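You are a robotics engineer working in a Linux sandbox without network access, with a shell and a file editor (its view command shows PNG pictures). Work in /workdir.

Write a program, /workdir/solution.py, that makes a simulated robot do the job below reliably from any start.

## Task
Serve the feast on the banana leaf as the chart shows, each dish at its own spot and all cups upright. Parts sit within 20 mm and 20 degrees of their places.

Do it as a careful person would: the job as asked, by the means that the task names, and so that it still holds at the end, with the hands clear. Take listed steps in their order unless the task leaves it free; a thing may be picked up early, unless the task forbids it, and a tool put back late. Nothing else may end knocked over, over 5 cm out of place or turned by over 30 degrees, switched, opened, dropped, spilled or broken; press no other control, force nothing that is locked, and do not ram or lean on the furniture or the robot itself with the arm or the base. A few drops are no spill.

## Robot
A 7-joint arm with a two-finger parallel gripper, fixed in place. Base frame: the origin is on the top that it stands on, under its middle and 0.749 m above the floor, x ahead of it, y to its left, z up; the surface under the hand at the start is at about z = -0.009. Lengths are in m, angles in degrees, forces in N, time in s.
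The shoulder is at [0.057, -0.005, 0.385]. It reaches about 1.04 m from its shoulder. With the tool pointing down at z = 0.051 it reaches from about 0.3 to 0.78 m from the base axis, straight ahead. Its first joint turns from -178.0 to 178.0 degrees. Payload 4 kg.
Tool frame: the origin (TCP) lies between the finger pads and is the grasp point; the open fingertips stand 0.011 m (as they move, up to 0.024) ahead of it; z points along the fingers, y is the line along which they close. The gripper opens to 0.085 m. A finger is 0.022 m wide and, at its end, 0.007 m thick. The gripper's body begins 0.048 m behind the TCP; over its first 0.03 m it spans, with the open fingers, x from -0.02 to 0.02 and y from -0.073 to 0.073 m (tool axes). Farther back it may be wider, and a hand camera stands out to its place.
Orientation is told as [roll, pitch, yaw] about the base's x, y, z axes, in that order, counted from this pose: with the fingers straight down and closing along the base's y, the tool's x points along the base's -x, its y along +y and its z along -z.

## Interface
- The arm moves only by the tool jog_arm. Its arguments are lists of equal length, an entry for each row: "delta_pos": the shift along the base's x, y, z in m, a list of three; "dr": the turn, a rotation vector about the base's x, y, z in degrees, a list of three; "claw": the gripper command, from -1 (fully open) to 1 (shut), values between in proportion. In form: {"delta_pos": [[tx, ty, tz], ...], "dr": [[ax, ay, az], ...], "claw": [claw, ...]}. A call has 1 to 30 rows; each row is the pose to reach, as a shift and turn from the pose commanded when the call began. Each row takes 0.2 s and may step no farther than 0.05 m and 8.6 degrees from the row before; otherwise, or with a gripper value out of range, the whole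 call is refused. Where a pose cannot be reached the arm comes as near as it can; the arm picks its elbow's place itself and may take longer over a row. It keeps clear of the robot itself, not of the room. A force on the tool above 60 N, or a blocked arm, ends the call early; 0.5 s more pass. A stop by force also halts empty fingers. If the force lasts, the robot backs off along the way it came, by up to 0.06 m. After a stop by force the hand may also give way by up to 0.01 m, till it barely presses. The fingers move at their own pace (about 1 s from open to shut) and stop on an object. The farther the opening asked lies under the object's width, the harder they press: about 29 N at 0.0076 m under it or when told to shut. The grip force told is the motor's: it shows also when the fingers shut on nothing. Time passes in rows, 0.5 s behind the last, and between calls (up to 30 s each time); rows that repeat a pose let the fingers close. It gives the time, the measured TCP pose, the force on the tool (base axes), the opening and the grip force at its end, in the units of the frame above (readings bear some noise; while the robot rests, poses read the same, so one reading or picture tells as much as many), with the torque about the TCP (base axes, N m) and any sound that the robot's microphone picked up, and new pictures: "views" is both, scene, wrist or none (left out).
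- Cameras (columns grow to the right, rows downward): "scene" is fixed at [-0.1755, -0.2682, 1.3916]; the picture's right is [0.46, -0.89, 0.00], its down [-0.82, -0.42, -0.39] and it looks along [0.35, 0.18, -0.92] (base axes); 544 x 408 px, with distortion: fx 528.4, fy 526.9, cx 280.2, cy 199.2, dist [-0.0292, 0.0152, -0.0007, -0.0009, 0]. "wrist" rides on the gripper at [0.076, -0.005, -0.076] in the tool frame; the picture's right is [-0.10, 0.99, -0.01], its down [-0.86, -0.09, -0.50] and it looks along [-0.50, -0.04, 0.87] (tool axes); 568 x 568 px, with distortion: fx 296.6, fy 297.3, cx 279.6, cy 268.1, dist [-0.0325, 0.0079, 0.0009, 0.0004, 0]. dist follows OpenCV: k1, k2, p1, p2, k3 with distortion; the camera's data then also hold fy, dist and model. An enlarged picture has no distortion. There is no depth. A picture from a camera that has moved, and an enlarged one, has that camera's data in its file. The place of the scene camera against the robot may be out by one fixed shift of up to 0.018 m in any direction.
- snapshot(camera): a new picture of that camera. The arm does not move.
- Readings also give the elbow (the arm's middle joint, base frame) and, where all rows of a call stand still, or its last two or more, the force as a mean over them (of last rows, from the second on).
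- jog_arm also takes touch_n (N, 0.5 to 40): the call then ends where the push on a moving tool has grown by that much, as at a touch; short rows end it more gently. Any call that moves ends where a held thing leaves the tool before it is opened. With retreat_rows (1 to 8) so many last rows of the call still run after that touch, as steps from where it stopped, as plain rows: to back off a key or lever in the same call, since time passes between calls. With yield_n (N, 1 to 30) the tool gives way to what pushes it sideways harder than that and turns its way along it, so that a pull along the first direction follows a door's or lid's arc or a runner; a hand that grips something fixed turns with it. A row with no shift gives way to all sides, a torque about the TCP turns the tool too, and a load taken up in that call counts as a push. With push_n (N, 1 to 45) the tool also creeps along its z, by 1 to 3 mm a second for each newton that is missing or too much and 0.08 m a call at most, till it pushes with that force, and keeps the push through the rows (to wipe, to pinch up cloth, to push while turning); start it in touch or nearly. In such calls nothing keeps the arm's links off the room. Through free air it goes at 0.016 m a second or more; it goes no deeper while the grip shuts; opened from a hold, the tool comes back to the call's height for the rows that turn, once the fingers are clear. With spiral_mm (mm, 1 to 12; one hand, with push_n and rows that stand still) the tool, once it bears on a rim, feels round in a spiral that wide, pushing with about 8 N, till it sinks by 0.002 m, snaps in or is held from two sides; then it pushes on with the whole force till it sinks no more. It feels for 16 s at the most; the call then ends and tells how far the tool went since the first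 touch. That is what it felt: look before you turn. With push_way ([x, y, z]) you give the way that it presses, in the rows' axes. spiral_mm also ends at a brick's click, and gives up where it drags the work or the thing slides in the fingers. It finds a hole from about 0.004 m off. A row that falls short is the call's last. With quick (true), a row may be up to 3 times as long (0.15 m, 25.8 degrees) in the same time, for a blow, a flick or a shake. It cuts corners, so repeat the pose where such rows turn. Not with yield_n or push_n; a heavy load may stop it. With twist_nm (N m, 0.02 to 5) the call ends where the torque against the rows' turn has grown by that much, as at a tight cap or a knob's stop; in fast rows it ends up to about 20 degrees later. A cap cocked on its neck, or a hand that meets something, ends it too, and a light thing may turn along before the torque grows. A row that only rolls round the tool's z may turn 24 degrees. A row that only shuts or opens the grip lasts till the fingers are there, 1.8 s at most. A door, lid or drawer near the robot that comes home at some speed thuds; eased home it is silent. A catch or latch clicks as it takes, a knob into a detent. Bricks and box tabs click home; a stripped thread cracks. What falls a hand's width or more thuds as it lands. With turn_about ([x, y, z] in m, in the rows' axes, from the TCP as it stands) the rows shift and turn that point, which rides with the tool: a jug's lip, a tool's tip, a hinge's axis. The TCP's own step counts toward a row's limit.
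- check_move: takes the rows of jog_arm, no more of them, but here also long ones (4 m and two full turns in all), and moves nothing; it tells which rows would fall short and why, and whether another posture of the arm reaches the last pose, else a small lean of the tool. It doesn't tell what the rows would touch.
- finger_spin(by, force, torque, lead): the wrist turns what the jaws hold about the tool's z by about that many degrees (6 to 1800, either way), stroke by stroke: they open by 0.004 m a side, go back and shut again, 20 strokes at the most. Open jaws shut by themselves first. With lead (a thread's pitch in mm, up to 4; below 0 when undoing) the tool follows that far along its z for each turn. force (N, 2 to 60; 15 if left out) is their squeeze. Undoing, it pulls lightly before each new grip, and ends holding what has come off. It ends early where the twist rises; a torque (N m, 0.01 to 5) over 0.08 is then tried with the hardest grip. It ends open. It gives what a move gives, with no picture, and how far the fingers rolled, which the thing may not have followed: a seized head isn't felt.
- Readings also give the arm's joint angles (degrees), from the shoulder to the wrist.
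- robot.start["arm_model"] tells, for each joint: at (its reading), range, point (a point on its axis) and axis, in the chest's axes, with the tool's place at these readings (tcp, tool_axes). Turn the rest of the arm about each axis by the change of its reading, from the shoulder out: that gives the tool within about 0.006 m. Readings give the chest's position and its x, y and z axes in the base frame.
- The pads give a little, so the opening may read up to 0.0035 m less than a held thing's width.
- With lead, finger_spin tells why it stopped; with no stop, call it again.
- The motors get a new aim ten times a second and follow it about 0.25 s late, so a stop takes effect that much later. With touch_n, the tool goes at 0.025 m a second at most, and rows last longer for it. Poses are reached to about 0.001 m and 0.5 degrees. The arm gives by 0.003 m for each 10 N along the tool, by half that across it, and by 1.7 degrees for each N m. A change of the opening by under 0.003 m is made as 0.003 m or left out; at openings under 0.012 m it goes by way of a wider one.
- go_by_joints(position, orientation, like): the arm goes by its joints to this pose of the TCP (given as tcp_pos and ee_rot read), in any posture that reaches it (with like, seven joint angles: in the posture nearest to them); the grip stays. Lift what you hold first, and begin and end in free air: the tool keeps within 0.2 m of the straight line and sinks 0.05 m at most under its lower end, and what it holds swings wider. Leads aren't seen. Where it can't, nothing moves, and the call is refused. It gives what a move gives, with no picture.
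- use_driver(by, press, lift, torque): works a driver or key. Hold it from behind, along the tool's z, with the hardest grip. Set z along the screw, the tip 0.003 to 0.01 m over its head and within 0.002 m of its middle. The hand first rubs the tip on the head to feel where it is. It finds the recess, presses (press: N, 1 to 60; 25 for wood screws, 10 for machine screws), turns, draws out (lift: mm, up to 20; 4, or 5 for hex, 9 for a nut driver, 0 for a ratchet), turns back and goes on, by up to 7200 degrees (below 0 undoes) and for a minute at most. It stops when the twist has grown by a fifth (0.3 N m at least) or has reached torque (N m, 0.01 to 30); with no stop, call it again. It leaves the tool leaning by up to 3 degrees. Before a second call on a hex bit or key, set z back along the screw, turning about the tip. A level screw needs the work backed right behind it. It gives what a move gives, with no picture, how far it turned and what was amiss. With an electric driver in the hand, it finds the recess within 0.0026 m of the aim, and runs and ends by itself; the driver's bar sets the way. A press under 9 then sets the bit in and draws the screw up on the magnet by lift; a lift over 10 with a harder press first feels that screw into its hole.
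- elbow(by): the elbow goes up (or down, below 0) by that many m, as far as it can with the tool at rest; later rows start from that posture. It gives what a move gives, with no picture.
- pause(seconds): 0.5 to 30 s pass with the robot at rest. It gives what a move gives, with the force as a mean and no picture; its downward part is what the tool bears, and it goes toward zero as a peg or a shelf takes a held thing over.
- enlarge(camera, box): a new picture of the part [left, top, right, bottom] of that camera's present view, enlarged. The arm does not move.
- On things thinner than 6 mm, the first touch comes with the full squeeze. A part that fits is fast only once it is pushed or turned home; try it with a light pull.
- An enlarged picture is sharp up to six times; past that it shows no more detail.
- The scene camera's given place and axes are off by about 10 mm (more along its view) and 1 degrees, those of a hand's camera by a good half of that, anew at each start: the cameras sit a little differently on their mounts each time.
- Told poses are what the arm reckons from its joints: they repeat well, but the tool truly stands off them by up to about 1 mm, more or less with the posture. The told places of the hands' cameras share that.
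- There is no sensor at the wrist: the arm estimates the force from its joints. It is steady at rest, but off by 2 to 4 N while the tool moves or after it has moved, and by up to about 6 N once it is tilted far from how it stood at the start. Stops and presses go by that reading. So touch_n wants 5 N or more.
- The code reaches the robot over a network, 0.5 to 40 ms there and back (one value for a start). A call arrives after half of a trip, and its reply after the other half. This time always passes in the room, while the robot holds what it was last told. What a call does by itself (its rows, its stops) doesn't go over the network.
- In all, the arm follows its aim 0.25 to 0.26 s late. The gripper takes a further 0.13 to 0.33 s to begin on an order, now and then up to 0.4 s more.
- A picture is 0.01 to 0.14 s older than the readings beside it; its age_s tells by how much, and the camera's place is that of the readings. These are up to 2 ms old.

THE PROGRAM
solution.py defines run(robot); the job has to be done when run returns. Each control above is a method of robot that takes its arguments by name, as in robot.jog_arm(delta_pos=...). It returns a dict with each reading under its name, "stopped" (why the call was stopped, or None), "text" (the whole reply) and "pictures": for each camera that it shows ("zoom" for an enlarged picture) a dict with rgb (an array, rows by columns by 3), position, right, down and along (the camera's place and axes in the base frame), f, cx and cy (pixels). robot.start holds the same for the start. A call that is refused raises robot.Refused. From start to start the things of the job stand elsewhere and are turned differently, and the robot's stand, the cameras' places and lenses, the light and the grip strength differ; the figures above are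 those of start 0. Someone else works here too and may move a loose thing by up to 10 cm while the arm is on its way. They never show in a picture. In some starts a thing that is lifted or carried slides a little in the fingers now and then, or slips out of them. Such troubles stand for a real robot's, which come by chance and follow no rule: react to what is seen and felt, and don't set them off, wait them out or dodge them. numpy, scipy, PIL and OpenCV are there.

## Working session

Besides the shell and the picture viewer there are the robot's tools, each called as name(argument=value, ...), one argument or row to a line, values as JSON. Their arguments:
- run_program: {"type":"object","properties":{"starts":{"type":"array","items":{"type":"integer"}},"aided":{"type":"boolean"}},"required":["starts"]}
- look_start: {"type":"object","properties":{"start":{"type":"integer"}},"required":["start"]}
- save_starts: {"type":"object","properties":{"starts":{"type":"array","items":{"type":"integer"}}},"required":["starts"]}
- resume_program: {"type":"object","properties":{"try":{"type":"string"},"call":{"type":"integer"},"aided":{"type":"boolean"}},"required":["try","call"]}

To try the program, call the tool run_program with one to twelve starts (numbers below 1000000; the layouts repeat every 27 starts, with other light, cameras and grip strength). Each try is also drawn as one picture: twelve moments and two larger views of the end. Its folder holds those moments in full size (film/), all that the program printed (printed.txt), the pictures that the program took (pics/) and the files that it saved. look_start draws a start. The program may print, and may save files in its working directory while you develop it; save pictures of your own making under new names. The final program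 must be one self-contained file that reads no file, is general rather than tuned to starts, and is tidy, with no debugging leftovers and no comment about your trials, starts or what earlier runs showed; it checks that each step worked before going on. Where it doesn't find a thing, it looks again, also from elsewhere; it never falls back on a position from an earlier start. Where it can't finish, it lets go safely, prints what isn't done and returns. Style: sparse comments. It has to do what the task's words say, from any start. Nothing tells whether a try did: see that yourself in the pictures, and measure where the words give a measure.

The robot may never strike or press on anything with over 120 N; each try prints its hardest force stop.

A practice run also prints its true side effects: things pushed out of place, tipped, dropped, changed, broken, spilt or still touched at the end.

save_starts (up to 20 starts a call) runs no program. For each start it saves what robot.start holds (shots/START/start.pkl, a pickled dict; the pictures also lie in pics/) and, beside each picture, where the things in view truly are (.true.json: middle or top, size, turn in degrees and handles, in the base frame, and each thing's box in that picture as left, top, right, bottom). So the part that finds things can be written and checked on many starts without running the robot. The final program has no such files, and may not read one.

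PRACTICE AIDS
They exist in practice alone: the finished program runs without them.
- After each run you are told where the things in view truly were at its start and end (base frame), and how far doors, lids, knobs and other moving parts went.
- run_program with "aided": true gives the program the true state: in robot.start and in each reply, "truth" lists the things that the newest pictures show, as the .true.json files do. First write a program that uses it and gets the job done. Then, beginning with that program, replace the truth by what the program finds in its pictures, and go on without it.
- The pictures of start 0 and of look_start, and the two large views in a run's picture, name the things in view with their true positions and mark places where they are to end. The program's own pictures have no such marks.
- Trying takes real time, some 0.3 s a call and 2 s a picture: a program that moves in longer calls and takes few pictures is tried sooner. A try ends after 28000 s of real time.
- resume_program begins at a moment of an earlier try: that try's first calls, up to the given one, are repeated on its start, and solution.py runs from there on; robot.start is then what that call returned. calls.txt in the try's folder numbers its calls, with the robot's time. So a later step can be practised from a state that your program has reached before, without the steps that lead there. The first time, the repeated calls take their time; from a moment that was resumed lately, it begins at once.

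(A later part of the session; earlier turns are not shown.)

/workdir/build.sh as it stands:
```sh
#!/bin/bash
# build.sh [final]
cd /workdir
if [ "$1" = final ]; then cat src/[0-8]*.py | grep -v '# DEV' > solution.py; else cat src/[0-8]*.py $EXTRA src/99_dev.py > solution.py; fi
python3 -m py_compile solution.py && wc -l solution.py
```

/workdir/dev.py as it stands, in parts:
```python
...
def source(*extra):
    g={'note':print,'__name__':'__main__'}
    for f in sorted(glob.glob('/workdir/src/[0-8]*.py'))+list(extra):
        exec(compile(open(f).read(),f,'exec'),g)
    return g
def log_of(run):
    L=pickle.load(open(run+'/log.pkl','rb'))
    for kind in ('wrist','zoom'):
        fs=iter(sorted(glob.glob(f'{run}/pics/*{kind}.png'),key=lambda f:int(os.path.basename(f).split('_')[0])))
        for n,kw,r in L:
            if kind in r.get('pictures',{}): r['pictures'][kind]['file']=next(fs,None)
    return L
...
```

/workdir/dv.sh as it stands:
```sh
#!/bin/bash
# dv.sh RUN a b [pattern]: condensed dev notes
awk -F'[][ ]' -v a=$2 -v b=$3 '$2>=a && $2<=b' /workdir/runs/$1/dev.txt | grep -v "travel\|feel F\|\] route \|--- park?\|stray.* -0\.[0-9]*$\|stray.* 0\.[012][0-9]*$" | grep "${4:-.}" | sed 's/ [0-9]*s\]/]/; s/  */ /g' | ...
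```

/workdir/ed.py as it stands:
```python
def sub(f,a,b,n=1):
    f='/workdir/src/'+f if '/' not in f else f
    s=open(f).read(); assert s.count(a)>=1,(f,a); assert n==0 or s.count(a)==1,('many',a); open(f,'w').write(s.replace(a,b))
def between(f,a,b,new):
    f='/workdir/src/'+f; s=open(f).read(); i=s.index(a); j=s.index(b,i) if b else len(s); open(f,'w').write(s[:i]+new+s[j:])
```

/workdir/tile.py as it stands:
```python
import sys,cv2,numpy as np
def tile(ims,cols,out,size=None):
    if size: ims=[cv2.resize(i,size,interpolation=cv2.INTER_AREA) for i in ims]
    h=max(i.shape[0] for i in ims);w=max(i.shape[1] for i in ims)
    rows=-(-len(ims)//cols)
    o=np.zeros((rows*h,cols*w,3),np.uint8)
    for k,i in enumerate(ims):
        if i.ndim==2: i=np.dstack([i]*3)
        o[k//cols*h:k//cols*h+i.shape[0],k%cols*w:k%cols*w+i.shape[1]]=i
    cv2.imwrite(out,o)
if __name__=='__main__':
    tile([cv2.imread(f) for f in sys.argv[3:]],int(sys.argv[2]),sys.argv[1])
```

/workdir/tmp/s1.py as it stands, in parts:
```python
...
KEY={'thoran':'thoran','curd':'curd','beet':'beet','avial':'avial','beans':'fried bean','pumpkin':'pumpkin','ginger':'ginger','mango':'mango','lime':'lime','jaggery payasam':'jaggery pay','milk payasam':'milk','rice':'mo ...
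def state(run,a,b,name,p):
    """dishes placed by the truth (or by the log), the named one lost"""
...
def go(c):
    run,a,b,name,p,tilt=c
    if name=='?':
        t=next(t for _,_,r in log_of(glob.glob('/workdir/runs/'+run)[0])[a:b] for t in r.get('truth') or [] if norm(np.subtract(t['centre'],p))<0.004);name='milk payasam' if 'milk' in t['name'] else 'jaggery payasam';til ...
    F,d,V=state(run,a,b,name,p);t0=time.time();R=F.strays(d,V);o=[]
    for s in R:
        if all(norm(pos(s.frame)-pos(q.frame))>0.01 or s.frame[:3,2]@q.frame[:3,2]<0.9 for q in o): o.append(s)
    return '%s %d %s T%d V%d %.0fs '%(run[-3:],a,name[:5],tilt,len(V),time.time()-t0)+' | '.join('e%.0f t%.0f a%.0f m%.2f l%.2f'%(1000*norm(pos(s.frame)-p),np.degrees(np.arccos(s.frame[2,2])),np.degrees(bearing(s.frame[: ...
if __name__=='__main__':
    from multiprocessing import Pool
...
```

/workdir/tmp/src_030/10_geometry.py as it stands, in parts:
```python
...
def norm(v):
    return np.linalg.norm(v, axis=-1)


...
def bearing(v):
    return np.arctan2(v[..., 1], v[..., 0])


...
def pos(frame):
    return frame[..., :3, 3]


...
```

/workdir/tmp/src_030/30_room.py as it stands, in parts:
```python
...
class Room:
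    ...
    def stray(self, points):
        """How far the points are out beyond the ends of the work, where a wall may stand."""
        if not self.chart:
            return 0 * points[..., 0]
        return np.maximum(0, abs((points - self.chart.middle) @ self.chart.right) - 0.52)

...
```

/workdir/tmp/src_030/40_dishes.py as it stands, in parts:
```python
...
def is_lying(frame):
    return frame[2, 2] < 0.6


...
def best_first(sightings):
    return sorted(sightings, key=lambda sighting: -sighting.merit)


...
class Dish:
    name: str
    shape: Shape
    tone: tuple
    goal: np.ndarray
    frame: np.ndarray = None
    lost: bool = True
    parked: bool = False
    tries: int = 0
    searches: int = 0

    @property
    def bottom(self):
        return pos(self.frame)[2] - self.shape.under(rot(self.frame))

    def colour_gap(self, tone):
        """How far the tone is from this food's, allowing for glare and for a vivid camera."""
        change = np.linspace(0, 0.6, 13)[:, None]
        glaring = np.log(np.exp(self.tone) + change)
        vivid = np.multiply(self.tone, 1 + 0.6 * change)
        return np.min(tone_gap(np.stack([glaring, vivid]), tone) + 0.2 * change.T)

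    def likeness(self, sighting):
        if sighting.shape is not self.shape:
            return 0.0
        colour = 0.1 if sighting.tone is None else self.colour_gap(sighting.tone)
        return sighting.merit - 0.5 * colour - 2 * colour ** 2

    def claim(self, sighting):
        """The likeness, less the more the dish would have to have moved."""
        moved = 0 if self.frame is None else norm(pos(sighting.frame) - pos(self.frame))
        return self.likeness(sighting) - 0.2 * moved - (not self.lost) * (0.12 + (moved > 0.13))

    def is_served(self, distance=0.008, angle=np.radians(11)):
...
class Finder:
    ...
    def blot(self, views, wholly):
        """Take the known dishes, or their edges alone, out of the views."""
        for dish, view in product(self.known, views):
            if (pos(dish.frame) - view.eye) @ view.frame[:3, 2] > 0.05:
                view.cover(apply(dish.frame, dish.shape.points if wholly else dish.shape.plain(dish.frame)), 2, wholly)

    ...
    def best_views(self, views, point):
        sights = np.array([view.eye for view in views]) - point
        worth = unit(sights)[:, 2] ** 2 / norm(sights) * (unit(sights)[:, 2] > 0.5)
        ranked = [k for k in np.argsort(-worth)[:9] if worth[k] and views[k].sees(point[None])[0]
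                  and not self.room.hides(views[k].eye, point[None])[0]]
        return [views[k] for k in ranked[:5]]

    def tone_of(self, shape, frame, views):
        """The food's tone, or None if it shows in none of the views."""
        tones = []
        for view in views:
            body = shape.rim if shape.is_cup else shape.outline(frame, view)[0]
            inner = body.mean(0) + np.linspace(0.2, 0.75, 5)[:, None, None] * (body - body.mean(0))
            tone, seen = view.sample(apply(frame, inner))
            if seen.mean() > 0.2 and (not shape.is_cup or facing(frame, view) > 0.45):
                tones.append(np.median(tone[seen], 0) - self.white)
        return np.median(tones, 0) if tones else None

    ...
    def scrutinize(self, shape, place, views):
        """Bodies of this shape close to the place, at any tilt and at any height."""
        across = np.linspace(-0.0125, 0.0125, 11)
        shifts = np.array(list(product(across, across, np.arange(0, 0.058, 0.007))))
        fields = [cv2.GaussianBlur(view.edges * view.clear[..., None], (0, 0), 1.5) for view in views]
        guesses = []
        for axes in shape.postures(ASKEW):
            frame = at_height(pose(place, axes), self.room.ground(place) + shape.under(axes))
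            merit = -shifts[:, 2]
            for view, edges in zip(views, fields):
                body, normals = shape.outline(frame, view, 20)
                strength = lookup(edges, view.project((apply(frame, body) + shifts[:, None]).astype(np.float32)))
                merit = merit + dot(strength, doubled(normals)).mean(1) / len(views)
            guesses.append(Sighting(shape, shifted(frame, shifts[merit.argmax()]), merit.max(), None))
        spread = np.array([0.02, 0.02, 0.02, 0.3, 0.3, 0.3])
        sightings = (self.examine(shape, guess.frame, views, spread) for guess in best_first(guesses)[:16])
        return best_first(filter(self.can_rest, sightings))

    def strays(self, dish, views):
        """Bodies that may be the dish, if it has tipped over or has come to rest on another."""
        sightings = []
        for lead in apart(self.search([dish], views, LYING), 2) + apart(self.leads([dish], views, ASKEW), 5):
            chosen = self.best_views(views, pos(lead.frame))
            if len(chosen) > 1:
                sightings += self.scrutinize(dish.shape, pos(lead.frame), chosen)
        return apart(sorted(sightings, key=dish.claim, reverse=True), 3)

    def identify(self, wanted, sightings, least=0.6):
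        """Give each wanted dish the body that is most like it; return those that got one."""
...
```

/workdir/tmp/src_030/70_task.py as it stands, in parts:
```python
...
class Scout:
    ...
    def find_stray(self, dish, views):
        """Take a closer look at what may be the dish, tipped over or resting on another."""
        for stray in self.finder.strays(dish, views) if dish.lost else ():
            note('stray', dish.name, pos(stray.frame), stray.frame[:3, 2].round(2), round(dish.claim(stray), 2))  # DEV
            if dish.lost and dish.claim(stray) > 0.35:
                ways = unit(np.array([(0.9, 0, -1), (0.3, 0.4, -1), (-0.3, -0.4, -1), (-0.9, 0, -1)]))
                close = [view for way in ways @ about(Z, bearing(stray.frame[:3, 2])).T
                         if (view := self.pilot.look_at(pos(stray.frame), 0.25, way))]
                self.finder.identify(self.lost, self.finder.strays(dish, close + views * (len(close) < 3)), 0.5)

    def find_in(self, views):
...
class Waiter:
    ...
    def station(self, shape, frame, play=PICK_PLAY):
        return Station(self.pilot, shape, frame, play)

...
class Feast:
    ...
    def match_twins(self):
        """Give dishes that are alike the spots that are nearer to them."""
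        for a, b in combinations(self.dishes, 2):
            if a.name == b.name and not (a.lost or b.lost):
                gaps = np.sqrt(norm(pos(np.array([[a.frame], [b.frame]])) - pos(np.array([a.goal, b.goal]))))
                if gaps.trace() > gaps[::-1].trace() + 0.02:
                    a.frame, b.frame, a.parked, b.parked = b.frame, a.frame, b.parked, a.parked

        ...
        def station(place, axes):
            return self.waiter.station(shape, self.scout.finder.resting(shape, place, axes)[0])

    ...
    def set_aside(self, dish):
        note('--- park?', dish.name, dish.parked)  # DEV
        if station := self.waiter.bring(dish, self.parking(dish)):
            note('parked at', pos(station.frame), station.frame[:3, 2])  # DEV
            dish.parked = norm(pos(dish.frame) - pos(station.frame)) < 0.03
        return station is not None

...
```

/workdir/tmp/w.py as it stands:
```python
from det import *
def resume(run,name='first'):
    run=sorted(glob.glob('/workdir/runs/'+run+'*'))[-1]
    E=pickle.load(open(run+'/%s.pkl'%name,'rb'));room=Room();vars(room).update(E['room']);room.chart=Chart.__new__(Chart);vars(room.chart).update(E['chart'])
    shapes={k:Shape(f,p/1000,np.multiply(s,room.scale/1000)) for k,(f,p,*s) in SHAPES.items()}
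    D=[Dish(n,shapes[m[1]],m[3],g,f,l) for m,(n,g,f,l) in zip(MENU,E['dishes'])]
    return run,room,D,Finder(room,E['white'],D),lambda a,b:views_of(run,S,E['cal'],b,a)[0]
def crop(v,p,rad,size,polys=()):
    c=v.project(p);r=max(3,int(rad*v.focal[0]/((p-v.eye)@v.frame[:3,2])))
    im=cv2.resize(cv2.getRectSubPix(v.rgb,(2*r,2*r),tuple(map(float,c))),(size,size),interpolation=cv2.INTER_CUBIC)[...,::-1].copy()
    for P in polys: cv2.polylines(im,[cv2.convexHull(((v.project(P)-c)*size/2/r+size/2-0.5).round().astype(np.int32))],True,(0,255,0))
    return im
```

```bash
cd /workdir && for s in 226 221 240; do echo "== $s"; ./dv.sh 030_start$s 30 2000 | grep -E 'recover|stray|resurvey|FAILED|DROP|parked|found.*\] 0\.[0-6]' | cut -c1-95 | head -42| awk '{printf "%s; ", $0} END {print ""}'; done
```

```text
== 226
[185] DROP chunk 0.002 [0.4283 0.1291 0.0631]; [193] recover chunk 0.27; [208] DROP banana 0.006 [0.4242 0.0463 0.0671]; [216] recover beans 0.27; [222] recover banana 0.27; [226] recover banana 0.4; [277] DROP pappadam -0.009 [ 0.3829 -0.0257 0.0636]; [285] recover beans 0.27; [291] recover beans 0.4; [298] stray beans [ 0.3748 -0.0229 0.0454] [ 0.66 -0.06 -0.75] 0.57; [308] found beans [ 0.3765 -0.0199 0.0439] 0.64 0.07 [ 0.37 -0.64 -0.67]; [308] recover pappadam 0.27; [312] recover pappadam 0.4; [319] resurvey ['pappadam']; [360] parked at [ 0.3488 -0.1819 0.0262] [0.9752 0.2215 0. ]; [360] recover beans 0.27; [387] parked at [ 0.3488 -0.1819 0.0166] [0. 0. 1.]; [398] parked at [ 0.4527 -0.2585 0.0151] [0. 0. 1.]; [409] recover thoran 0.27; [476] parked at [0.2673 0.3594 0.0119] [-0.8663 0.4995 0. ]; 
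== 221
[79] DROP curd -0.006 [0.2879 0.3741 0.0736]; [87] recover curd 0.27; [92] recover curd 0.4; [98] stray curd [0.2806 0.4237 0.0298] [-0.09 0.99 0.1 ] 0.7; [107] stray curd [0.2871 0.4028 0.0412] [-0.06 0.75 -0.66] 0.36; [116] recover mango 0.27; [120] recover mango 0.4; [126] stray mango [0.2879 0.3904 0.0245] [-0.16 0.99 0.02] 0.67; [135] found mango [0.2878 0.3923 0.0279] 0.65 0.08 [-0.44 0.24 -0.87]; [135] stray mango [0.2811 0.4209 0.0483] [ 0.5 0.09 -0.86] 0.41; [135] stray mango [0.2912 0.4262 0.0298] [-1. 0.02 0.03] 0.4; [135] resurvey ['curd']; [154] stray curd [0.2799 0.4232 0.0331] [-0.08 1. 0.05] 0.5; [164] found curd [0.2803 0.4231 0.0337] 0.65 0.07 [-0.13 0.99 0.03]; [295] DROP chunk -0.016 [0.3787 0.2629 0.0673]; [303] recover beet 0.27; [307] recover beet 0.4; [313] stray beet [0.3746 0.2571 0.0268] [-0.04 -0.1 0.99] 0.61; [322] recover chunk 0.27; [327] recover chunk 0.4; [333] resurvey ['chunk']; [402] parked at [0.1078 0.489 0.0323] [-0.6349 0.7726 0. ]; [402] recover beet 0.27; [407] recover beet 0.4; [413] stray beet [0.3743 0.2567 0.0269] [-0.05 -0.04 1. ] 0.61; [422] stray beet [0.4151 0.2024 0.0437] [ 0.75 -0.37 -0.55] 0.32; [435] parked at [0.1078 0.489 0.0185] [0. 0. 1.]; [446] parked at [0.0201 0.3821 0.0185] [0. 0. 1.]; [457] parked at [-0.0093 0.4925 0.0153] [0. 0. 1.]; [511] parked at [0.1078 0.489 0.0185] [0. 0. 1.]; [511] recover ginger 0.27; [536] parked at [0.499 0.0142 0.0323] [0.6839 0.7296 0. ]; [536] recover curd 0.27; [540] recover curd 0.4; [546] stray curd [0.2772 0.427 0.0304] [-0.13 0.99 0.04] 0.66; [557] found curd [0.2764 0.4293 0.0313] 0.63 0.06 [ 0.03 -1. -0.05]; [584] parked at [0.1078 0.489 0.0251] [-0.6349 0.7726 0. ]; [584] recover curd 0.27; [589] recover curd 0.4; [638] PICK FAILED mango None 0.03 0.0 (np.float64(0.0007941458339423126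), np.float64(0.00846213; [640] parked at [0.1078 0.489 0.0251] [-0.6349 0.7726 0. ]; [640] recover mango 0.27; 
== 240
[39] stray jaggery payasam [0.0602 0.5004 0.0139] [-1. -0.09 0. ] 0.57; [61] DROP mango 0.074 [ 0.31 -0.0936 0.0358]; [69] recover mango 0.27; [116] recover rice 0.27; [125] recover rice 0.27; [130] found rice [0.3101 0.1252 0.0215] 0.69 0.0 [ 0. -0. 1.]; [133] recover rice 0.27; [138] recover rice 0.4; [145] resurvey ['rice']; [186] DROP avial 0.062 [ 0.4597 -0.0388 0.0387]; [194] recover avial 0.27; [220] DROP beet 0.002 [0.4359 0.2228 0.0687]; [228] recover beet 0.27; [253] DROP thoran 0.011 [0.4315 0.1051 0.0687]; [261] recover thoran 0.27; [335] recover pumpkin 0.27; [340] recover pumpkin 0.4; [382] DROP chunk -0.001 [0.4621 0.0552 0.0628]; [390] recover chunk 0.27; [416] DROP banana 0.001 [0.3689 0.1838 0.0671]; [424] recover banana 0.27; [428] recover banana 0.4; [444] DROP pappadam 0.003 [ 0.4414 -0.0061 0.0645]; [452] recover thoran 0.27; [457] recover thoran 0.4; [463] stray thoran [0.4595 0.0127 0.0334] [0.41 0.55 0.73] 0.59; [472] found thoran [0.4624 0.0199 0.0198] 0.58 0.01 [-0.04 -0.01 -1. ]; [472] stray thoran [ 0.4399 -0.0065 0.0436] [ 0.13 -0.43 -0.9 ] 0.43; [472] recover pappadam 0.27; [476] recover pappadam 0.4; [482] stray pappadam [ 0.4408 -0.0086 0.0418] [-0.12 -0.28 0.95] 0.91; [491] stray pappadam [0.1045 0.0191 0.0214] [-0.97 0.02 0.23] -1.41; [517] recover jaggery payasam 0.27; [535] DROP milk payasam 0.184 [ 0.4399 -0.265 0.1065]; [543] recover milk payasam 0.27; [609] parked at [ 0.3071 -0.2261 0.0268] [0.999 0.0442 0. ]; [623] parked at [ 0.3071 -0.2261 0.0167] [0. 0. 1.]; [646] parked at [0.3426 0.3968 0.0138] [0. 0. 1.]; [674] parked at [ 0.408 -0.1846 0.0157] [0. 0. 1.]; [674] recover banana 0.27; [679] recover banana 0.4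; [685] stray banana [0.3695 0.1521 0.0164] [-0.22 -0.08 0.97] 0.64; 
```

```bash
cd /workdir/tmp && cat > s2.py <<'E'
from s1 import *
for run,name,calls in (('030_start221','curd',(106,163,556,590)),('030_start221','mango',(134,)),('030_start225','lime',(403,538,609,800))):
    L=log_of('/workdir/runs/'+run)
    for c in calls:
        T=[t for _,_,r in L[c-8:c+1] for t in r.get('truth') or [] if KEY[name] in t['name']]
        print(run,c,{k:v for k,v in T[-1].items() if k not in('box','boxes','name')} if T else None)
E
OMP_NUM_THREADS=1 python3 s2.py; cd ..; ./dv.sh 030_start221 560 2000 | grep -E 'curd' | cut -c1-100; ./dv.sh 030_start225 390 2000 | grep -E 'found lime' | cut -c1-100
```

```text
030_start221 106 {'centre': [0.28, 0.423, 0.032], 'size': [0.053, 0.053, 0.031], 'yaw': -173.0, 'tilt': 84, 'foot_top_z': [-0.001, 0.065]}
030_start221 163 {'centre': [0.28, 0.423, 0.032], 'size': [0.053, 0.053, 0.031], 'yaw': -173.0, 'tilt': 84, 'foot_top_z': [-0.001, 0.065]}
030_start221 556 {'centre': [0.276, 0.426, 0.031], 'size': [0.053, 0.053, 0.031], 'yaw': -173.0, 'tilt': 89, 'foot_top_z': [0.0, 0.063]}
030_start221 590 {'centre': [0.333, 0.309, 0.023], 'size': [0.053, 0.053, 0.031], 'yaw': -141.0, 'tilt': 180, 'foot_top_z': [0.008, 0.039]}
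030_start221 134 {'centre': [0.287, 0.389, 0.027], 'size': [0.038, 0.038, 0.025], 'yaw': 11.0, 'tilt': 88, 'foot_top_z': [0.0, 0.054]}
030_start225 403 {'centre': [0.384, 0.163, 0.03], 'size': [0.038, 0.038, 0.025], 'yaw': 64.0, 'tilt': 86, 'foot_top_z': [0.005, 0.054]}
030_start225 538 {'centre': [0.389, 0.171, 0.028], 'size': [0.038, 0.038, 0.025], 'yaw': 64.0, 'tilt': 88, 'foot_top_z': [0.005, 0.051]}
030_start225 609 {'centre': [0.346, 0.254, 0.028], 'size': [0.038, 0.038, 0.025], 'yaw': 3.0, 'tilt': 88, 'foot_top_z': [0.006, 0.05]}
030_start225 800 {'centre': [0.37, 0.038, 0.024], 'size': [0.038, 0.038, 0.025], 'yaw': 176.0, 'tilt': 180, 'foot_top_z': [0.012, 0.036]}
[565] held curd 0.0527 0.0477 0.0527 17.7
[570] check curd 0.7 0.52 0.0046 [-0.03 0.02 0.19]
[582] check curd 0.73 0.63 0.0051 [-0.02 0.06 0.17]
[584] check curd 0.84 0.73 0.0073 [-0.03 0.06 0.2 ]
[584] found curd [0.3306 0.3158 0.024 ] 0.73 0.02 [-0.02 0.03 1. ]
[584] recover curd 0.27
[589] recover curd 0.4
[599] found curd [0.3333 0.3104 0.0225] 0.87 0.11 [ 0.01 -0. 1. ]
[663] check curd 0.59 0.46 0.004 [-0.02 0.09 0.17]
[763] found curd [0.3349 0.3122 0.0233] 0.66 0.02 [ 0. -0.01 1. ]
[814] check curd 0.69 0.57 0.004 [-0.09 -0.02 0.17]
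[831] found curd [0.3354 0.3105 0.023 ] 0.81 0.19 [-0.02 0.03 1. ]
[404] found lime [0.3883 0.1617 0.0323] 0.61 0.02 [ 0.44 -0.08 -0.9 ]
[539] found lime [0.3907 0.1693 0.0273] 0.65 0.08 [-0.82 0.56 -0.07]
[610] found lime [0.3466 0.2472 0.0296] 0.67 0.1 [-0.05 0.91 -0.41]
[715] found lime [0.3471 0.2511 0.0273] 0.67 0.1 [-0.03 0.97 -0.26]
[805] found lime [0.3714 0.0373 0.0221] 0.99 0.42 [ 0.04 -0.02 -1. ]
```

```bash
cd /workdir/tmp && cat > s2.py <<'E'
from s1 import *
C2=[('030_start221',99,107,'curd',[0.28,0.423,0.032],84),('030_start221',155,164,'curd',[0.28,0.423,0.032],84),('030_start221',547,557,'curd',[0.276,0.426,0.031],89),('030_start221',127,135,'mango',[0.287,0.389,0.027],88),
('030_start225',394,404,'lime',[0.384,0.163,0.03],86),('030_start225',531,539,'lime',[0.389,0.171,0.028],88),('030_start225',602,610,'lime',[0.346,0.254,0.028],88),('030_start225',795,805,'lime',[0.37,0.038,0.024],180),('030_start221',585,599,'curd',[0.333,0.309,0.023],180)]
if __name__=='__main__':
    rows=[]
    for run,a,b,name,p,t in C2:
        F,d,V=state(run,a,b,name,p);V=F.best_views(V,np.array(p))[:4]
        rows.append(np.hstack([crop(v,np.array(p),0.05,150) for v in V]+[np.zeros((150,150,3),np.uint8)]*(4-len(V))))
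    rows.append(0*rows[0])
    cv2.imwrite('t.png',np.hstack([np.vstack(rows[:5]),np.vstack(rows[5:])]))
E
OMP_NUM_THREADS=1 python3 s2.py
```

```text
(no output)
```

View /workdir/tmp/t.png

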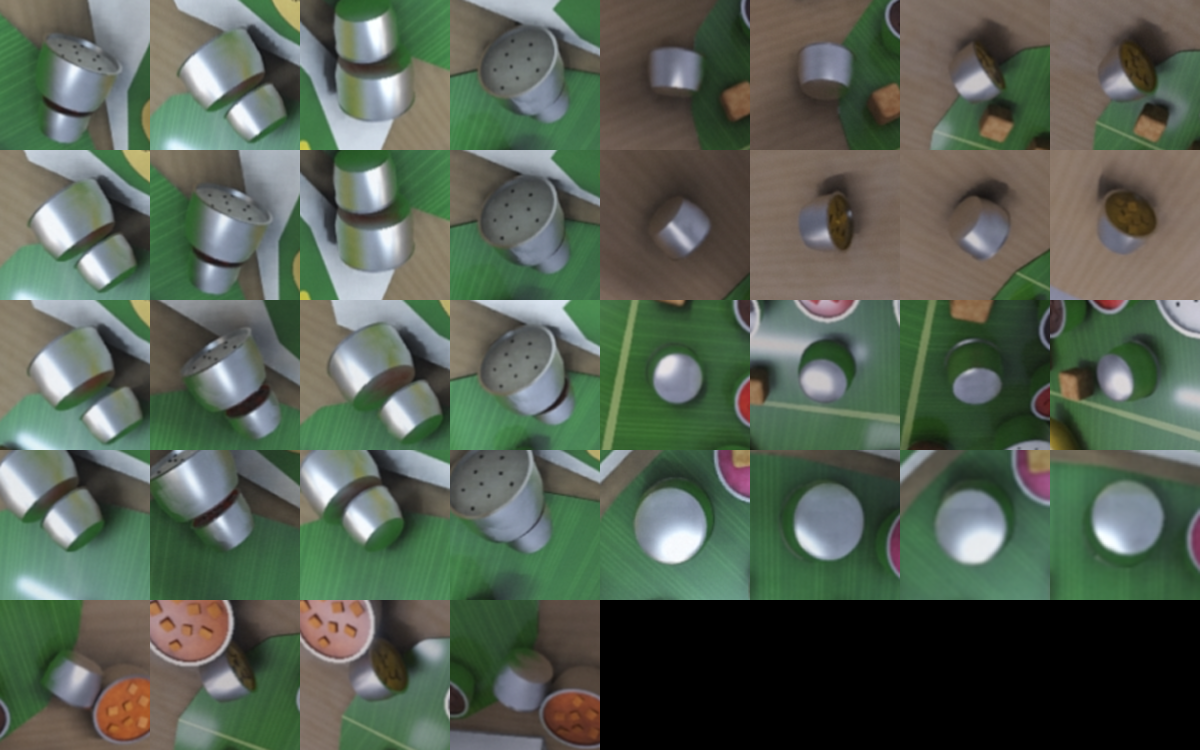

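```bash
cd /workdir/tmp && cat > s3.py <<'E'
from s2 import *
def one(c):
    run,a,b,name,p,tilt=c
    if name=='?':
        t=next(t for _,_,r in log_of(glob.glob('/workdir/runs/'+run)[0])[a:b] for t in r.get('truth') or [] if norm(np.subtract(t['centre'],p))<0.004);name='milk payasam' if 'milk' in t['name'] else 'jaggery payasam';tilt=t['tilt']
    F,d,V=state(run,a,b,name,p);F.blot(V,False);V=F.best_views(V,np.array(p));R=F.scrutinize(d.shape,np.array(p)+(0.003,0.003,0),V);o=[]
    for s in R:
        if all(s.frame[:3,2]@q.frame[:3,2]<0.85 for q in o): o.append(s)
    return '%s %d %s T%d V%d\n   '%(run[-3:],a,name[:5],tilt,len(V))+'\n   '.join('e%.0f t%.0f a%.0f m%.2f l%.2f %s'%(1000*norm(pos(s.frame)-p),np.degrees(np.arccos(s.frame[2,2])),np.degrees(bearing(s.frame[:3,2])),s.merit,d.likeness(s),'-' if s.tone is None else '%s g%.2f'%((s.tone-d.tone).round(2),d.colour_gap(s.tone))) for s in o[:3])
if __name__=='__main__':
    from multiprocessing import Pool
    cv2.setNumThreads(0)
    for l in Pool(2).imap(one,C2+[CASES[k] for k in (1,6,7,8,10,12,14)]): print(l,flush=True)
E
OMP_NUM_THREADS=1 python3 s3.py
```

```text
221 99 curd T84 V4
   e1 t85 a97 m0.70 l0.44 [-0.69 -0.7  -0.76] g0.26
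   e6 t107 a-89 m0.55 l0.48 -
   e4 t26 a0 m0.52 l0.38 [-0.49 -0.47 -0.48] g0.17
221 155 curd T84 V4
   e1 t85 a97 m0.68 l0.40 [-0.74 -0.75 -0.82] g0.27
   e7 t109 a-89 m0.56 l0.49 -
   e4 t26 a3 m0.54 l0.39 [-0.51 -0.49 -0.5 ] g0.17
221 547 curd T89 V4
   e3 t89 a99 m0.79 l0.56 [-0.61 -0.64 -0.72] g0.24
   e3 t92 a-87 m0.66 l0.59 -
   e2 t28 a5 m0.59 l0.45 [-0.5  -0.46 -0.47] g0.17
221 127 mango T88 V4
   e2 t88 a101 m0.71 l-0.10 [-0.1   0.77  0.92] g0.52
   e4 t29 a-36 m0.68 l-0.14 [-0.21  0.68  0.79] g0.53
   e3 t150 a151 m0.65 l0.58 -
225 394 lime T86 V4
   e2 t86 a-28 m0.74 l0.40 [-0.72 -0.68 -0.4 ] g0.31
   e4 t101 a152 m0.62 l0.10 [-0.52 -0.43  0.15] g0.40
   e5 t154 a-12 m0.61 l0.54 -
225 531 lime T88 V4
   e1 t88 a-26 m0.78 l0.49 [-0.69 -0.7  -0.47] g0.28
   e5 t33 a148 m0.68 l-0.23 [-0.16  0.05  0.91] g0.56
   e5 t16 a-38 m0.63 l-0.19 [-0.15  0.04  0.87] g0.53
225 602 lime T88 V4
   e2 t88 a-88 m0.80 l0.54 [-0.62 -0.66 -0.44] g0.25
   e3 t99 a94 m0.67 l0.23 [-0.31 -0.29  0.32] g0.36
   e4 t153 a-127 m0.66 l0.59 -
225 795 lime T180 V4
   e2 t178 a-22 m0.99 l0.92 -
   e5 t20 a20 m0.77 l-0.03 [0.03 0.22 1.07] g0.52
   e9 t25 a-73 m0.64 l-0.24 [-0.04  0.17  1.04] g0.55
221 585 curd T180 V5
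   e4 t170 a173 m0.83 l0.76 -
219 251 pumpk T67 V4
   e1 t69 a6 m0.88 l0.69 [-0.43 -0.37 -0.17] g0.21
   e16 t35 a-1 m0.55 l0.14 [-0.34 -0.03  0.33] g0.34
   e11 t70 a176 m0.53 l-0.06 [0.15 0.66 1.1 ] g0.43
222 700 curd T68 V5
   e2 t71 a45 m0.82 l0.74 [-0.28 -0.29 -0.32] g0.11
   e5 t20 a-60 m0.54 l0.39 [-0.53 -0.53 -0.5 ] g0.18
235 331 jagge T89 V5
   e3 t89 a-2 m0.70 l0.63 -
   e0 t91 a175 m0.65 l0.58 -
   e8 t90 a-101 m0.49 l0.17 [-0.64 -0.41 -0.3 ] g0.30
231 290 jagge T89 V5
   e2 t91 a97 m0.65 l0.58 -
   e2 t92 a-84 m0.62 l0.55 -
   e8 t37 a19 m0.52 l0.01 [0.04 0.41 0.75] g0.40
217 45 milk  T89 V4
   e1 t91 a-173 m0.86 l0.61 [-0.73 -0.74 -0.73] g0.25
   e2 t94 a6 m0.69 l0.40 [-0.81 -0.76 -0.78] g0.27
   e14 t39 a-1 m0.49 l0.36 [-0.21 -0.11 -0.01] g0.15
225 42 milk  T89 V4
   e2 t89 a-88 m0.81 l0.74 -
   e3 t92 a93 m0.68 l0.61 -
   e8 t56 a-88 m0.54 l0.38 [-0.36 -0.26 -0.14] g0.18
240 41 jagge T89 V4
   e2 t90 a-175 m0.79 l0.72 -
   e4 t96 a4 m0.66 l0.39 [0.08 0.39 0.58] g0.26
   e15 t42 a-93 m0.47 l0.09 [0.44 0.79 1.08] g0.33
```

```bash
cd /workdir && cat > tmp/e40.py <<'E'
import sys; sys.path.insert(0,'/workdir')
from ed import *
D='/workdir/src/40_dishes.py';T='/workdir/src/70_task.py'
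sub(D,'''        """The food's tone, or None if it shows in none of the views."""
        tones = []
        for view in views:
''','''        """The food's tone, or None if it lies in shade or shows in none of the views."""
        if shape.is_cup and is_lying(frame):
            return None
        tones = []
        for view in views:
''')
sub(D,'''        """Bodies of this shape close to the place, at any tilt and at any height."""''','''        """Bodies of this shape close to the place, at any tilt and at any height; the best fit first."""''')
sub(D,'''                sightings += self.scrutinize(dish.shape, pos(lead.frame), chosen)
''','''                sightings += self.scrutinize(dish.shape, pos(lead.frame), chosen)[:1]
''')
sub(D,'''        """The likeness, less the more the dish would have to have moved."""
        moved = 0 if self.frame is None else norm(pos(sighting.frame) - pos(self.frame))
        return self.likeness(sighting) - 0.2 * moved - (not self.lost) * (0.12 + (moved > 0.13))
''','''        """The likeness, less the more the dish would have to have moved or turned over."""
        moved = 0 if self.frame is None else norm(pos(sighting.frame) - pos(self.frame))
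        return (self.likeness(sighting) - 0.2 * moved + 0.12 * min(sighting.frame[2, 2], 0)
                - (not self.lost) * (0.12 + (moved > 0.13)))
''')
sub(D,'''    lost: bool = True
    parked: bool = False
''','''    parking: np.ndarray = None
    lost: bool = True
''')
sub(D,'''    def colour_gap(self, tone):''','''    @property
    def parked(self):
        return self.parking is not None and norm(pos(self.frame) - self.parking) < 0.03

    def colour_gap(self, tone):''')
sub(T,'''a.frame, b.frame, a.parked, b.parked = b.frame, a.frame, b.parked, a.parked''','''a.frame, b.frame, a.parking, b.parking = b.frame, a.frame, b.parking, a.parking''')
sub(T,'''            dish.parked = norm(pos(dish.frame) - pos(station.frame)) < 0.03
''','''            dish.parking = pos(station.frame)
''')
sub(T,'''                self.finder.identify(self.lost, self.finder.strays(dish, close + views * (len(close) < 3)), 0.5)
''','''                close += views * (len(close) < 3)
                rivals = [other for other in self.lost if other is dish
                          or other.frame is not None and norm(pos(other.frame) - pos(stray.frame)) < 0.12]
                self.finder.identify(self.lost, sum((self.finder.strays(other, close) for other in rivals), []), 0.52)
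''')
E
python3 tmp/e40.py && ./build.sh && cd tmp && time OMP_NUM_THREADS=1 python3 s1.py
```

```text
2035 solution.py
219 240 pumpk T67 V5 36s e371 t169 a-122 m0.98 l0.91 | e244 t11 a87 m0.97 l0.49 | e107 t11 a94 m0.93 l0.31
219 251 pumpk T67 V4 31s e3 t69 a5 m0.85 l0.78 | e243 t9 a99 m0.95 l0.45 | e14 t40 a16 m0.55 l0.33
219 334 rice T102 V5 29s e1 t108 a162 m0.94 l0.92 | e135 t36 a16 m0.96 l0.88 | e189 t36 a-52 m0.93 l0.86
219 436 pumpk T180 V4 32s e74 t6 a-159 m0.93 l0.61 | e136 t4 a-89 m1.00 l0.50 | e107 t12 a-114 m0.89 l0.38
222 249 curd T0 V4 30s e165 t11 a-17 m0.91 l0.85 | e3 t3 a-74 m0.85 l0.85 | e182 t8 a128 m0.98 l0.19
222 445 pappa T57 V5 27s e1 t54 a-103 m0.95 l0.89 | e196 t18 a147 m0.73 l0.39 | e356 t78 a178 m0.60 l-0.03
222 700 curd T68 V5 34s e262 t1 a-173 m1.00 l0.93 | e153 t11 a53 m0.89 l0.79 | e203 t155 a142 m0.72 l0.65
235 331 jagge T89 V5 31s e3 t90 a-2 m0.71 l0.64 | e534 t67 a46 m0.58 l0.51 | e527 t57 a42 m0.52 l0.45
231 290 jagge T89 V5 36s e2 t91 a97 m0.65 l0.58 | e474 t92 a134 m0.63 l0.56 | e264 t59 a112 m0.57 l0.50
217 0 milk  T89 V19 72s e596 t10 a-7 m0.96 l0.65 | e1 t91 a-173 m0.70 l0.63 | e515 t47 a-92 m0.67 l0.61
217 45 milk  T89 V4 27s e1 t91 a-173 m0.86 l0.79 | e223 t66 a28 m0.53 l0.46 | e137 t17 a120 m0.53 l0.37
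225 0 milk  T89 V19 71s e264 t155 a-27 m0.75 l0.68 | e4 t96 a92 m0.63 l0.56 | e749 t81 a-7 m0.60 l0.53
225 42 milk  T89 V4 36s e2 t89 a-88 m0.81 l0.74 | e127 t60 a-73 m0.53 l0.46 | e162 t35 a-67 m0.44 l0.36
240 0 jagge T89 V19 75s e903 t4 a170 m0.94 l0.73 | e385 t57 a-133 m0.63 l0.56 | e3 t90 a-175 m0.60 l0.53
240 41 jagge T89 V4 31s e2 t90 a-175 m0.78 l0.71 | e164 t80 a-7 m0.46 l0.39 | e153 t102 a-32 m0.36 l0.29
real	5m10.152s
user	9m49.083s
sys	0m7.004s
```

```bash
cd /workdir && cat src/30_room.py; cat ev.py
```

```text
# ---------------------------------------------------------------- chart, leaf and board

class Sheet:
    """A grid of points in the x-y plane of a frame, on which pictures are laid."""

    def __init__(self, frame, low, high, step):
        self.frame, self.low, self.step = frame, np.array(low), step
        x, y = np.meshgrid(np.arange(low[0], high[0], step), np.arange(low[1], high[1], step))
        self.points = apply(frame, np.stack([x, y, 0 * x], -1))

    def local(self, cells):
        flat = self.low + self.step * np.asarray(cells, float)
        return np.concatenate([flat, 0 * flat[..., :1]], -1)

    def vote(self, views, test):
        """Where most of the views that see a point pass the test on its tone."""
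        total = 0
        for view in views:
            tone, seen = view.sample(self.points)
            total = total + np.where(test(tone), 1, -1) * seen
        return total > 0

    def blend(self, views):
        """One picture of the sheet, mostly from the views that show each point sharpest."""
        total, weights = 0, 1e-12
        for view in views:
            tone, seen = view.sample(self.points)
            sight = view.eye - self.points
            weight = (seen * np.maximum(sight @ self.frame[:3, 2], 0) / dot(sight, sight))[..., None] ** 6
            total, weights = total + weight * tone, weights + weight
        return (total / weights).astype(np.float32)


def blobs(mask):
    found = cv2.findContours(mask.astype(np.uint8), cv2.RETR_EXTERNAL, cv2.CHAIN_APPROX_NONE)[0]
    return sorted(found, key=cv2.contourArea, reverse=True)


def solid(mask, close, trim):
    """The blobs of a mask once gaps are closed, holes filled and thin parts cut off."""
    mask = cv2.morphologyEx(mask.astype(np.uint8), cv2.MORPH_CLOSE, disc(close))
    return blobs(cv2.morphologyEx(cv2.fillPoly(mask, blobs(mask), 1), cv2.MORPH_OPEN, disc(trim)))


def filled(blob, like):
    return cv2.fillPoly(np.zeros(like.shape[:2], np.uint8), [blob], 1)


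def round_hull(flat, count, carried):
    """Evenly spaced points round the hull of flat points: what they carry, and outward normals."""
    order = cv2.convexHull(flat.astype(np.float32), returnPoints=False)[:, 0]
    order = np.r_[order, order[0]]
    sides = np.diff(flat[order], axis=0)
    run = np.r_[0, np.cumsum(norm(sides))]
    stations = np.linspace(0, run[-1], 2 * count + 1)
    values = np.stack([np.interp(stations, run, column) for column in np.c_[flat, carried][order].T], -1)
    along = unit(np.diff(values[::2, :2], axis=0))
    return values[1::2, 2:], along[:, ::-1] * (1, -1)


def chart_plane(points):
    """A frame on the leaning plane that holds most points: x to the right, y up the slope."""
    points = points[(points[:, 2] > 0.04) & (points[:, 2] < 0.35)]
    if len(points) < 15:
        raise Trouble('the chart is not in sight')
    a, b, c = points[np.random.default_rng(0).integers(len(points), size=(3, 400))]
    normals = unit(np.cross(b - a, c - a))
    near = abs(dot(points - a[:, None], normals[:, None])) < 0.005
    leaning = (abs(normals[:, 2]) < 0.9) & (abs(normals[:, 2]) > 0.1)
    points = points[near[np.argmax(near.sum(1) * leaning)]]
    if len(points) < 15:
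        raise Trouble('the chart is not in sight')
    middle = points.mean(0)
    normal = np.linalg.svd(points - middle, full_matrices=False)[2][2]
    normal *= np.sign(normal[2])
    right = unit(np.cross(Z, normal))
    up = np.cross(normal, right)
    return pose(middle - up * middle[2] / up[2], np.c_[right, up, normal])


class Chart:
    """Where the chart stands, and what is drawn on it."""

    def __init__(self, views, points):
        self.frame = chart_plane(points)
        sheet = Sheet(self.frame, (-0.4, 0.015), (0.4, 0.36), 0.002)
        green = solid(sheet.vote(views, is_green), 3, 3)
        if not green or cv2.contourArea(green[0]) * sheet.step ** 2 < 0.02:
            raise Trouble('the chart is not in sight')
        drawn = sheet.local(green[0][:, 0])
        self.low, self.high = drawn.min(0), drawn.max(0)
        self.middle = apply(self.frame, (self.low + self.high) / 2)[0]
        self.right = self.frame[:3, 0]
        self.back = np.cross(Z, self.right)

    def behind_foot(self, points):
        return (points - pos(self.frame)) @ self.back

    def clearance(self, points):
        half = max((self.high[0] - self.low[0]) / 2, 0.17) + 0.011
        return outside((points - pos(self.frame)) @ self.frame[:3, 2],
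                       abs((points - self.middle) @ self.right) - half, points[..., 2] - 0.285)

    def leaf_guess(self, views):
        """The middle and length of the green patch that lies before the chart."""
        sheet = Sheet(pose(0.007 * Z), (-0.3, -0.9), (1.0, 0.9), 0.003)
        green = solid(sheet.vote(views, is_green) & (self.behind_foot(sheet.points) < 0), 3, 10)
        if not green or cv2.contourArea(green[0]) * sheet.step ** 2 < 0.03:
            raise Trouble('the leaf is not in sight')
        axes = np.c_[self.right, self.back, Z]
        patch = apply(sheet.frame, sheet.local(green[0][:, 0])) @ axes
        return axes @ (patch.min(0) + patch.max(0)) / 2, np.ptp(patch[:, 0])

    def read(self, views):
        """The paper's tone, the drawn leaf's outline and the icons, scaled to a leaf of usual length."""
        sheet = Sheet(self.frame, self.low - 0.01, self.high + 0.01, 0.0008)
        tone = sheet.blend(views)
        hull = cv2.convexHull(solid(is_green(tone), 6, 3)[0])
        leaf = filled(hull, tone)
        white = np.median(tone[cv2.dilate(leaf, disc(3)) == 0], 0)
        tone -= white
        middle = (hull.min(0) + hull.max(0)) / 2
        step = LEAF_LENGTH / np.ptp(hull[..., 0])
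        green = greenness(tone)
        icons = []
        for blob in solid((green < 0.6 * np.median(green[leaf > 0])) * cv2.erode(leaf, disc(4)), 0, 4):
            mask = filled(blob, tone)
            cells = (np.argwhere(mask)[:, ::-1] - middle) * step
            core = cv2.erode(mask, disc(5)) > 0
            if core.any():
                icons.append(Icon(pose(np.r_[cells.mean(0), 0], about(Z, pointing(cells))),
                                  step * np.sqrt(len(cells) / np.pi), np.linalg.cond(cells - cells.mean(0)),
                                  np.median(tone[core], 0)))
        return white, (hull[:, 0] - middle) * step, icons


@dataclass
class Icon:
    frame: np.ndarray
    radius: float
    slimness: float
    tone: np.ndarray


def pointing(cells):
    """The way of a long patch that has its bulge on the right, or of a square patch's sides."""
    spots = (cells - cells.mean(0)) @ (1, 1j)
    stretch = np.mean(spots ** 2)
    if abs(stretch) < 0.4 * np.mean(abs(spots) ** 2):
        return np.angle(-np.mean(spots ** 4)) / 4
    angle = np.angle(stretch) / 2
    spots = spots * np.exp(-1j * angle)
    return angle + np.pi * (np.mean(spots.real ** 2 * spots.imag) < 0)


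def fit_leaf(views, outline, middle, angle, scale):
    """Lay the drawn outline on the real leaf's edge; give the leaf's frame and scale."""
    def placed(x):
        return x[:3] + x[4] * points @ about(Z, x[3]).T

    def misfit(x):
        edge = eyes + rays * ((x[2] - eyes[:, 2]) / rays[:, 2])[:, None]
        return dot(edge - placed(x)[which], outward[which]) / 0.001

    points, normals = (np.pad(part, ((0, 0), (0, 1))) for part in round_hull(outline, 120, outline))
    x = np.r_[middle, angle, scale]
    for reach in (0.03, 0.015, 0.008, 0.006):
        outward, offsets, found = normals @ about(Z, x[3]).T, np.linspace(-reach, reach, 41), []
        probes = placed(x)[:, None] + offsets[:, None] * outward[:, None]
        for view in views:
            tone, seen = view.sample(probes)
            drop = greenness(tone)[:, :-6] - greenness(tone)[:, 6:]
            found += [(k, view.eye, probes[k, drop[k].argmax() + 3] - view.eye)
                      for k in np.flatnonzero(seen.all(1) & is_green(tone[:, 0]) & (drop.max(1) > 0.1))]
        if len(found) < 60:
            raise Trouble('the edge of the leaf is not in sight')
        which, eyes, rays = map(np.array, zip(*found))
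        x = least_squares(misfit, x, loss='cauchy', f_scale=reach / 0.006).x
    return pose(x[:3], about(Z, x[3])), x[4]


class Room:
    """The fixed things round the work, as far as they are known."""

    def __init__(self):
        self.chart = self.leaf = None
        self.level = 0.02

    def measure(self, views, outline):
        """Find the leaf, and the board's edges where the wood's warm colour ends."""
        middle, length = self.chart.leaf_guess(views)
        self.leaf, self.scale = fit_leaf(views, outline, middle, bearing(self.chart.right), length / LEAF_LENGTH)
        self.level = pos(self.leaf)[2]
        self.outline = (outline * self.scale).astype(np.float32)
        self.board = []
        for angle, first, span in ((np.pi, 0.25, 0.13), (0, 0.25, 0.13), (-np.pi / 2, 0.14, 0.4)):
            sheet = Sheet(self.leaf @ pose(-LEAF_THICK * Z, about(Z, angle)),
                          (first, -span), (first + 0.3, span), 0.002)
            warmth = np.median(sheet.blend(views) @ (1, 0, -1), 0)
            self.board.append(first + sheet.step * (np.argmax(warmth[:-2] - warmth[2:]) + 1))

    def on_leaf(self, points):
        return (points - pos(self.leaf)) @ rot(self.leaf)

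    def off_board(self, points):
        """How far the points lie out beyond the board's edge."""
        u, v, _ = np.moveaxis(self.on_leaf(points), -1, 0)
        left, right, near = self.board
        return outside(-u - left, u - right, -v - near)

    def ground(self, point):
        if cv2.pointPolygonTest(self.outline, self.on_leaf(point)[:2].tolist(), False) > 0:
            return self.level
        return self.level - LEAF_THICK - BOARD_THICK * (self.off_board(point) > 0)

    def ground_clearance(self, points):
        u, v, over = np.moveaxis(self.on_leaf(points), -1, 0)
        length, width = abs(self.outline).max(0)
        return np.min([outside(over, abs(u) - length, abs(v) - width),
                       outside(over + LEAF_THICK, self.off_board(points) - 0.003),
                       over + LEAF_THICK + BOARD_THICK], 0)

    def clearance(self, points):
        """Distance to the chart and to the wall behind it."""
        if not self.chart:
            return points[..., 2] - 0.1
        return np.minimum(self.chart.clearance(points), 0.17 - self.chart.behind_foot(points))

    def stray(self, points):
        """How far the points are out beyond the ends of the work, where a wall may stand."""
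        if not self.chart:
            return 0 * points[..., 0]
        return np.maximum(0, abs((points - self.chart.middle) @ self.chart.right) - 0.52)

    def hides(self, eye, points):
        ray = points + np.linspace(0, 0.9, 25)[:, None, None] ** 1.5 * (eye - points)
        return np.minimum(self.chart.clearance(ray), body_clearance(ray)).min(0) < 0


import sys,glob,pickle,re,os,numpy as np
from collections import Counter
KEY={'thoran':'thoran','curd':'curd','beet':'beet','avial':'avial','fried bean':'beans','pumpkin':'pumpkin','ginger':'ginger','mango':'mango','lime':'lime','jaggery pay':'jaggery payasam','milk':'milk payasam','mound':'rice','papp':'pappadam','fritter':'fritter','chunk':'chunk','small banana':'banana'}
def nm(t): return next((v for k,v in KEY.items() if k in t['name']),None)
for run in sorted(sum((glob.glob('/workdir/runs/%s*'%p) for p in sys.argv[1:]),[])):
    L=pickle.load(open(run+'/log.pkl','rb'));txt=open(run+'/dev.txt').read()
    C=Counter(re.findall(r'PICK FAILED|SLIPPED|BACK|CARRY STOP|TRAVEL STOPPED|recover|resurvey|no route|parked at|held',txt))
    print(os.path.basename(run),len(L),'calls',[r['t'] for _,_,r in L if 't' in r][-1],'s',dict(C))
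    if not os.path.exists(run+'/end.pkl'): print('   NO END');continue
    E=pickle.load(open(run+'/end.pkl','rb'))
    last=max(int(m) for m in re.findall(r'\[(\d+) \d+s\] (?:feel|held)',txt) or [0])
    T=[t for _,_,r in L[last+2:] for t in r.get('truth') or []]
    out=[]
    for name,goal,frame,lost in E['dishes']:
        per={'chunk':90,'banana':360}.get(name);gy=np.degrees(np.arctan2(goal[1,0],goal[0,0]))
        c=[t for t in T if nm(t)==name and (name not in ('chunk','rice') or lost or np.hypot(*(t['centre'][:2]-frame[:2,3]))<0.015)]
        if c:
            t=min(c,key=lambda t:np.hypot(*(t['centre'][:2]-goal[:2,3])));p,tilt,yaw=t['centre'],t['tilt'],t['yaw']
        elif lost: out.append((999,0,0,name+' LOST'));continue
        else: p,tilt,yaw=frame[:3,3],np.degrees(np.arccos(min(1,frame[2,2]))),np.degrees(np.arctan2(frame[1,0],frame[0,0]));name+='*'
        out.append((1000*np.hypot(*(p[:2]-goal[:2,3])),tilt,abs((yaw-gy+per/2)%per-per/2) if per else 0,name))
    print('   ',' | '.join('%s %.1f %s'%(w,m[k],m[3]) for k,w in enumerate(('mm','tilt','yaw')) for m in [max(out,key=lambda o:o[k])]),'|',open(run+'/printed.txt').read().strip()[-100:])
```

```bash
cd /workdir && python3 - <<'E'
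from ed import *
D='/workdir/src/40_dishes.py'
sub(D,"chosen)[:1]\n","chosen)\n")
sub(D,"at any height; the best fit first.","at any height.")
sub(D,"        return best_first(filter(self.can_rest, sightings))","        return list(filter(self.can_rest, sightings))")
E
./build.sh && sed -i 's/R=F.scrutinize(d.shape,np.array(p)+(0.003,0.003,0),V)/R=best_first(F.scrutinize(d.shape,np.array(p)+(0.003,0.003,0),V))/' tmp/s3.py && cd tmp && time OMP_NUM_THREADS=1 python3 s1.py 0 3 6 4
```

```text
2035 solution.py
219 240 pumpk T67 V5 37s e371 t169 a-122 m0.98 l0.91 | e55 t87 a-1 m0.61 l0.54 | e244 t10 a85 m0.97 l0.49
219 436 pumpk T180 V4 32s e229 t54 a-95 m0.71 l0.64 | e74 t6 a-159 m0.93 l0.61 | e107 t152 a-68 m0.75 l0.68
222 700 curd T68 V5 36s e262 t1 a-173 m1.00 l0.93 | e153 t11 a53 m0.89 l0.79 | e203 t155 a142 m0.72 l0.65
222 249 curd T0 V4 28s e165 t11 a-17 m0.91 l0.85 | e3 t3 a-74 m0.85 l0.85 | e180 t171 a60 m0.90 l0.83
real	1m8.174s
user	2m11.153s
sys	0m1.541s
```

```bash
cd /workdir && cat tmp/det.py | head -8; cat tmp/src_030/[0-9]*.py > solution.py && cd tmp && OMP_NUM_THREADS=1 python3 s1.py 0 3 6 4; cd .. && ./build.sh
```

```text
import sys;sys.path.insert(0,'/workdir')
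from dev import *
import time
S=source();globals().update({k:v for k,v in S.items() if k[0]!='_'})
KEY={'thoran':'thoran','curd':'curd','beet':'beet','avial':'avial','fried bean':'beans','pumpkin':'pumpkin','ginger':'ginger','mango':'mango','lime':'lime','jaggery pay':'jaggery payasam','milk':'milk payasam','mound':'rice','papp':'pappadam','fritter':'fritter','chunk':'chunk','small banana':'banana'}
def nm(t): return next((v for k,v in KEY.items() if k in t['name']),None)
SH={m[0]:m[1] for m in MENU}
def one(run):
219 240 pumpk T67 V5 37s e371 t169 a-122 m0.98 l0.91 | e55 t87 a-1 m0.61 l0.54 | e244 t10 a85 m0.97 l0.49
219 436 pumpk T180 V4 31s e229 t54 a-95 m0.71 l0.64 | e74 t6 a-159 m0.93 l0.61 | e107 t152 a-68 m0.75 l0.68
222 700 curd T68 V5 38s e262 t1 a-173 m1.00 l0.93 | e153 t11 a53 m0.89 l0.79 | e203 t155 a142 m0.72 l0.65
222 249 curd T0 V4 30s e165 t11 a-17 m0.91 l0.85 | e3 t3 a-74 m0.85 l0.85 | e180 t171 a60 m0.90 l0.83
2035 solution.py
```

```bash
cd /workdir && grep -n -A6 "def source" dev.py && sed -i "s#'/workdir/src/\[0-8\]\*.py'#__import__('os').environ.get('SRC','/workdir/src')+'/[0-8]*.py'#" dev.py && grep -n SRC dev.py; cd tmp && SRC=/workdir/tmp/src_030 OMP_NUM_THREADS=1 python3 s1.py 0 3 6 4
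```

```text
14:def source(*extra):
15-    g={'note':print,'__name__':'__main__'}
16-    for f in sorted(glob.glob('/workdir/src/[0-8]*.py'))+list(extra):
17-        exec(compile(open(f).read(),f,'exec'),g)
18-    return g
19-def log_of(run):
20-    L=pickle.load(open(run+'/log.pkl','rb'))
16:    for f in sorted(glob.glob(__import__('os').environ.get('SRC','/workdir/src')+'/[0-8]*.py'))+list(extra):
219 240 pumpk T67 V5 36s e3 t67 a8 m0.85 l0.62 | e303 t153 a98 m0.30 l0.23 | e241 t59 a-90 m0.28 l0.21
219 436 pumpk T180 V4 28s e4 t171 a36 m0.83 l0.76 | e219 t2 a160 m0.74 l0.13 | e217 t13 a-82 m0.72 l0.11
222 700 curd T68 V5 40s e2 t72 a45 m0.82 l0.75 | e151 t5 a86 m0.76 l0.64 | e42 t69 a-47 m0.50 l0.43
222 249 curd T0 V4 33s e3 t5 a67 m0.93 l0.93 | e140 t82 a146 m0.45 l0.38 | e99 t88 a39 m0.38 l0.31
```

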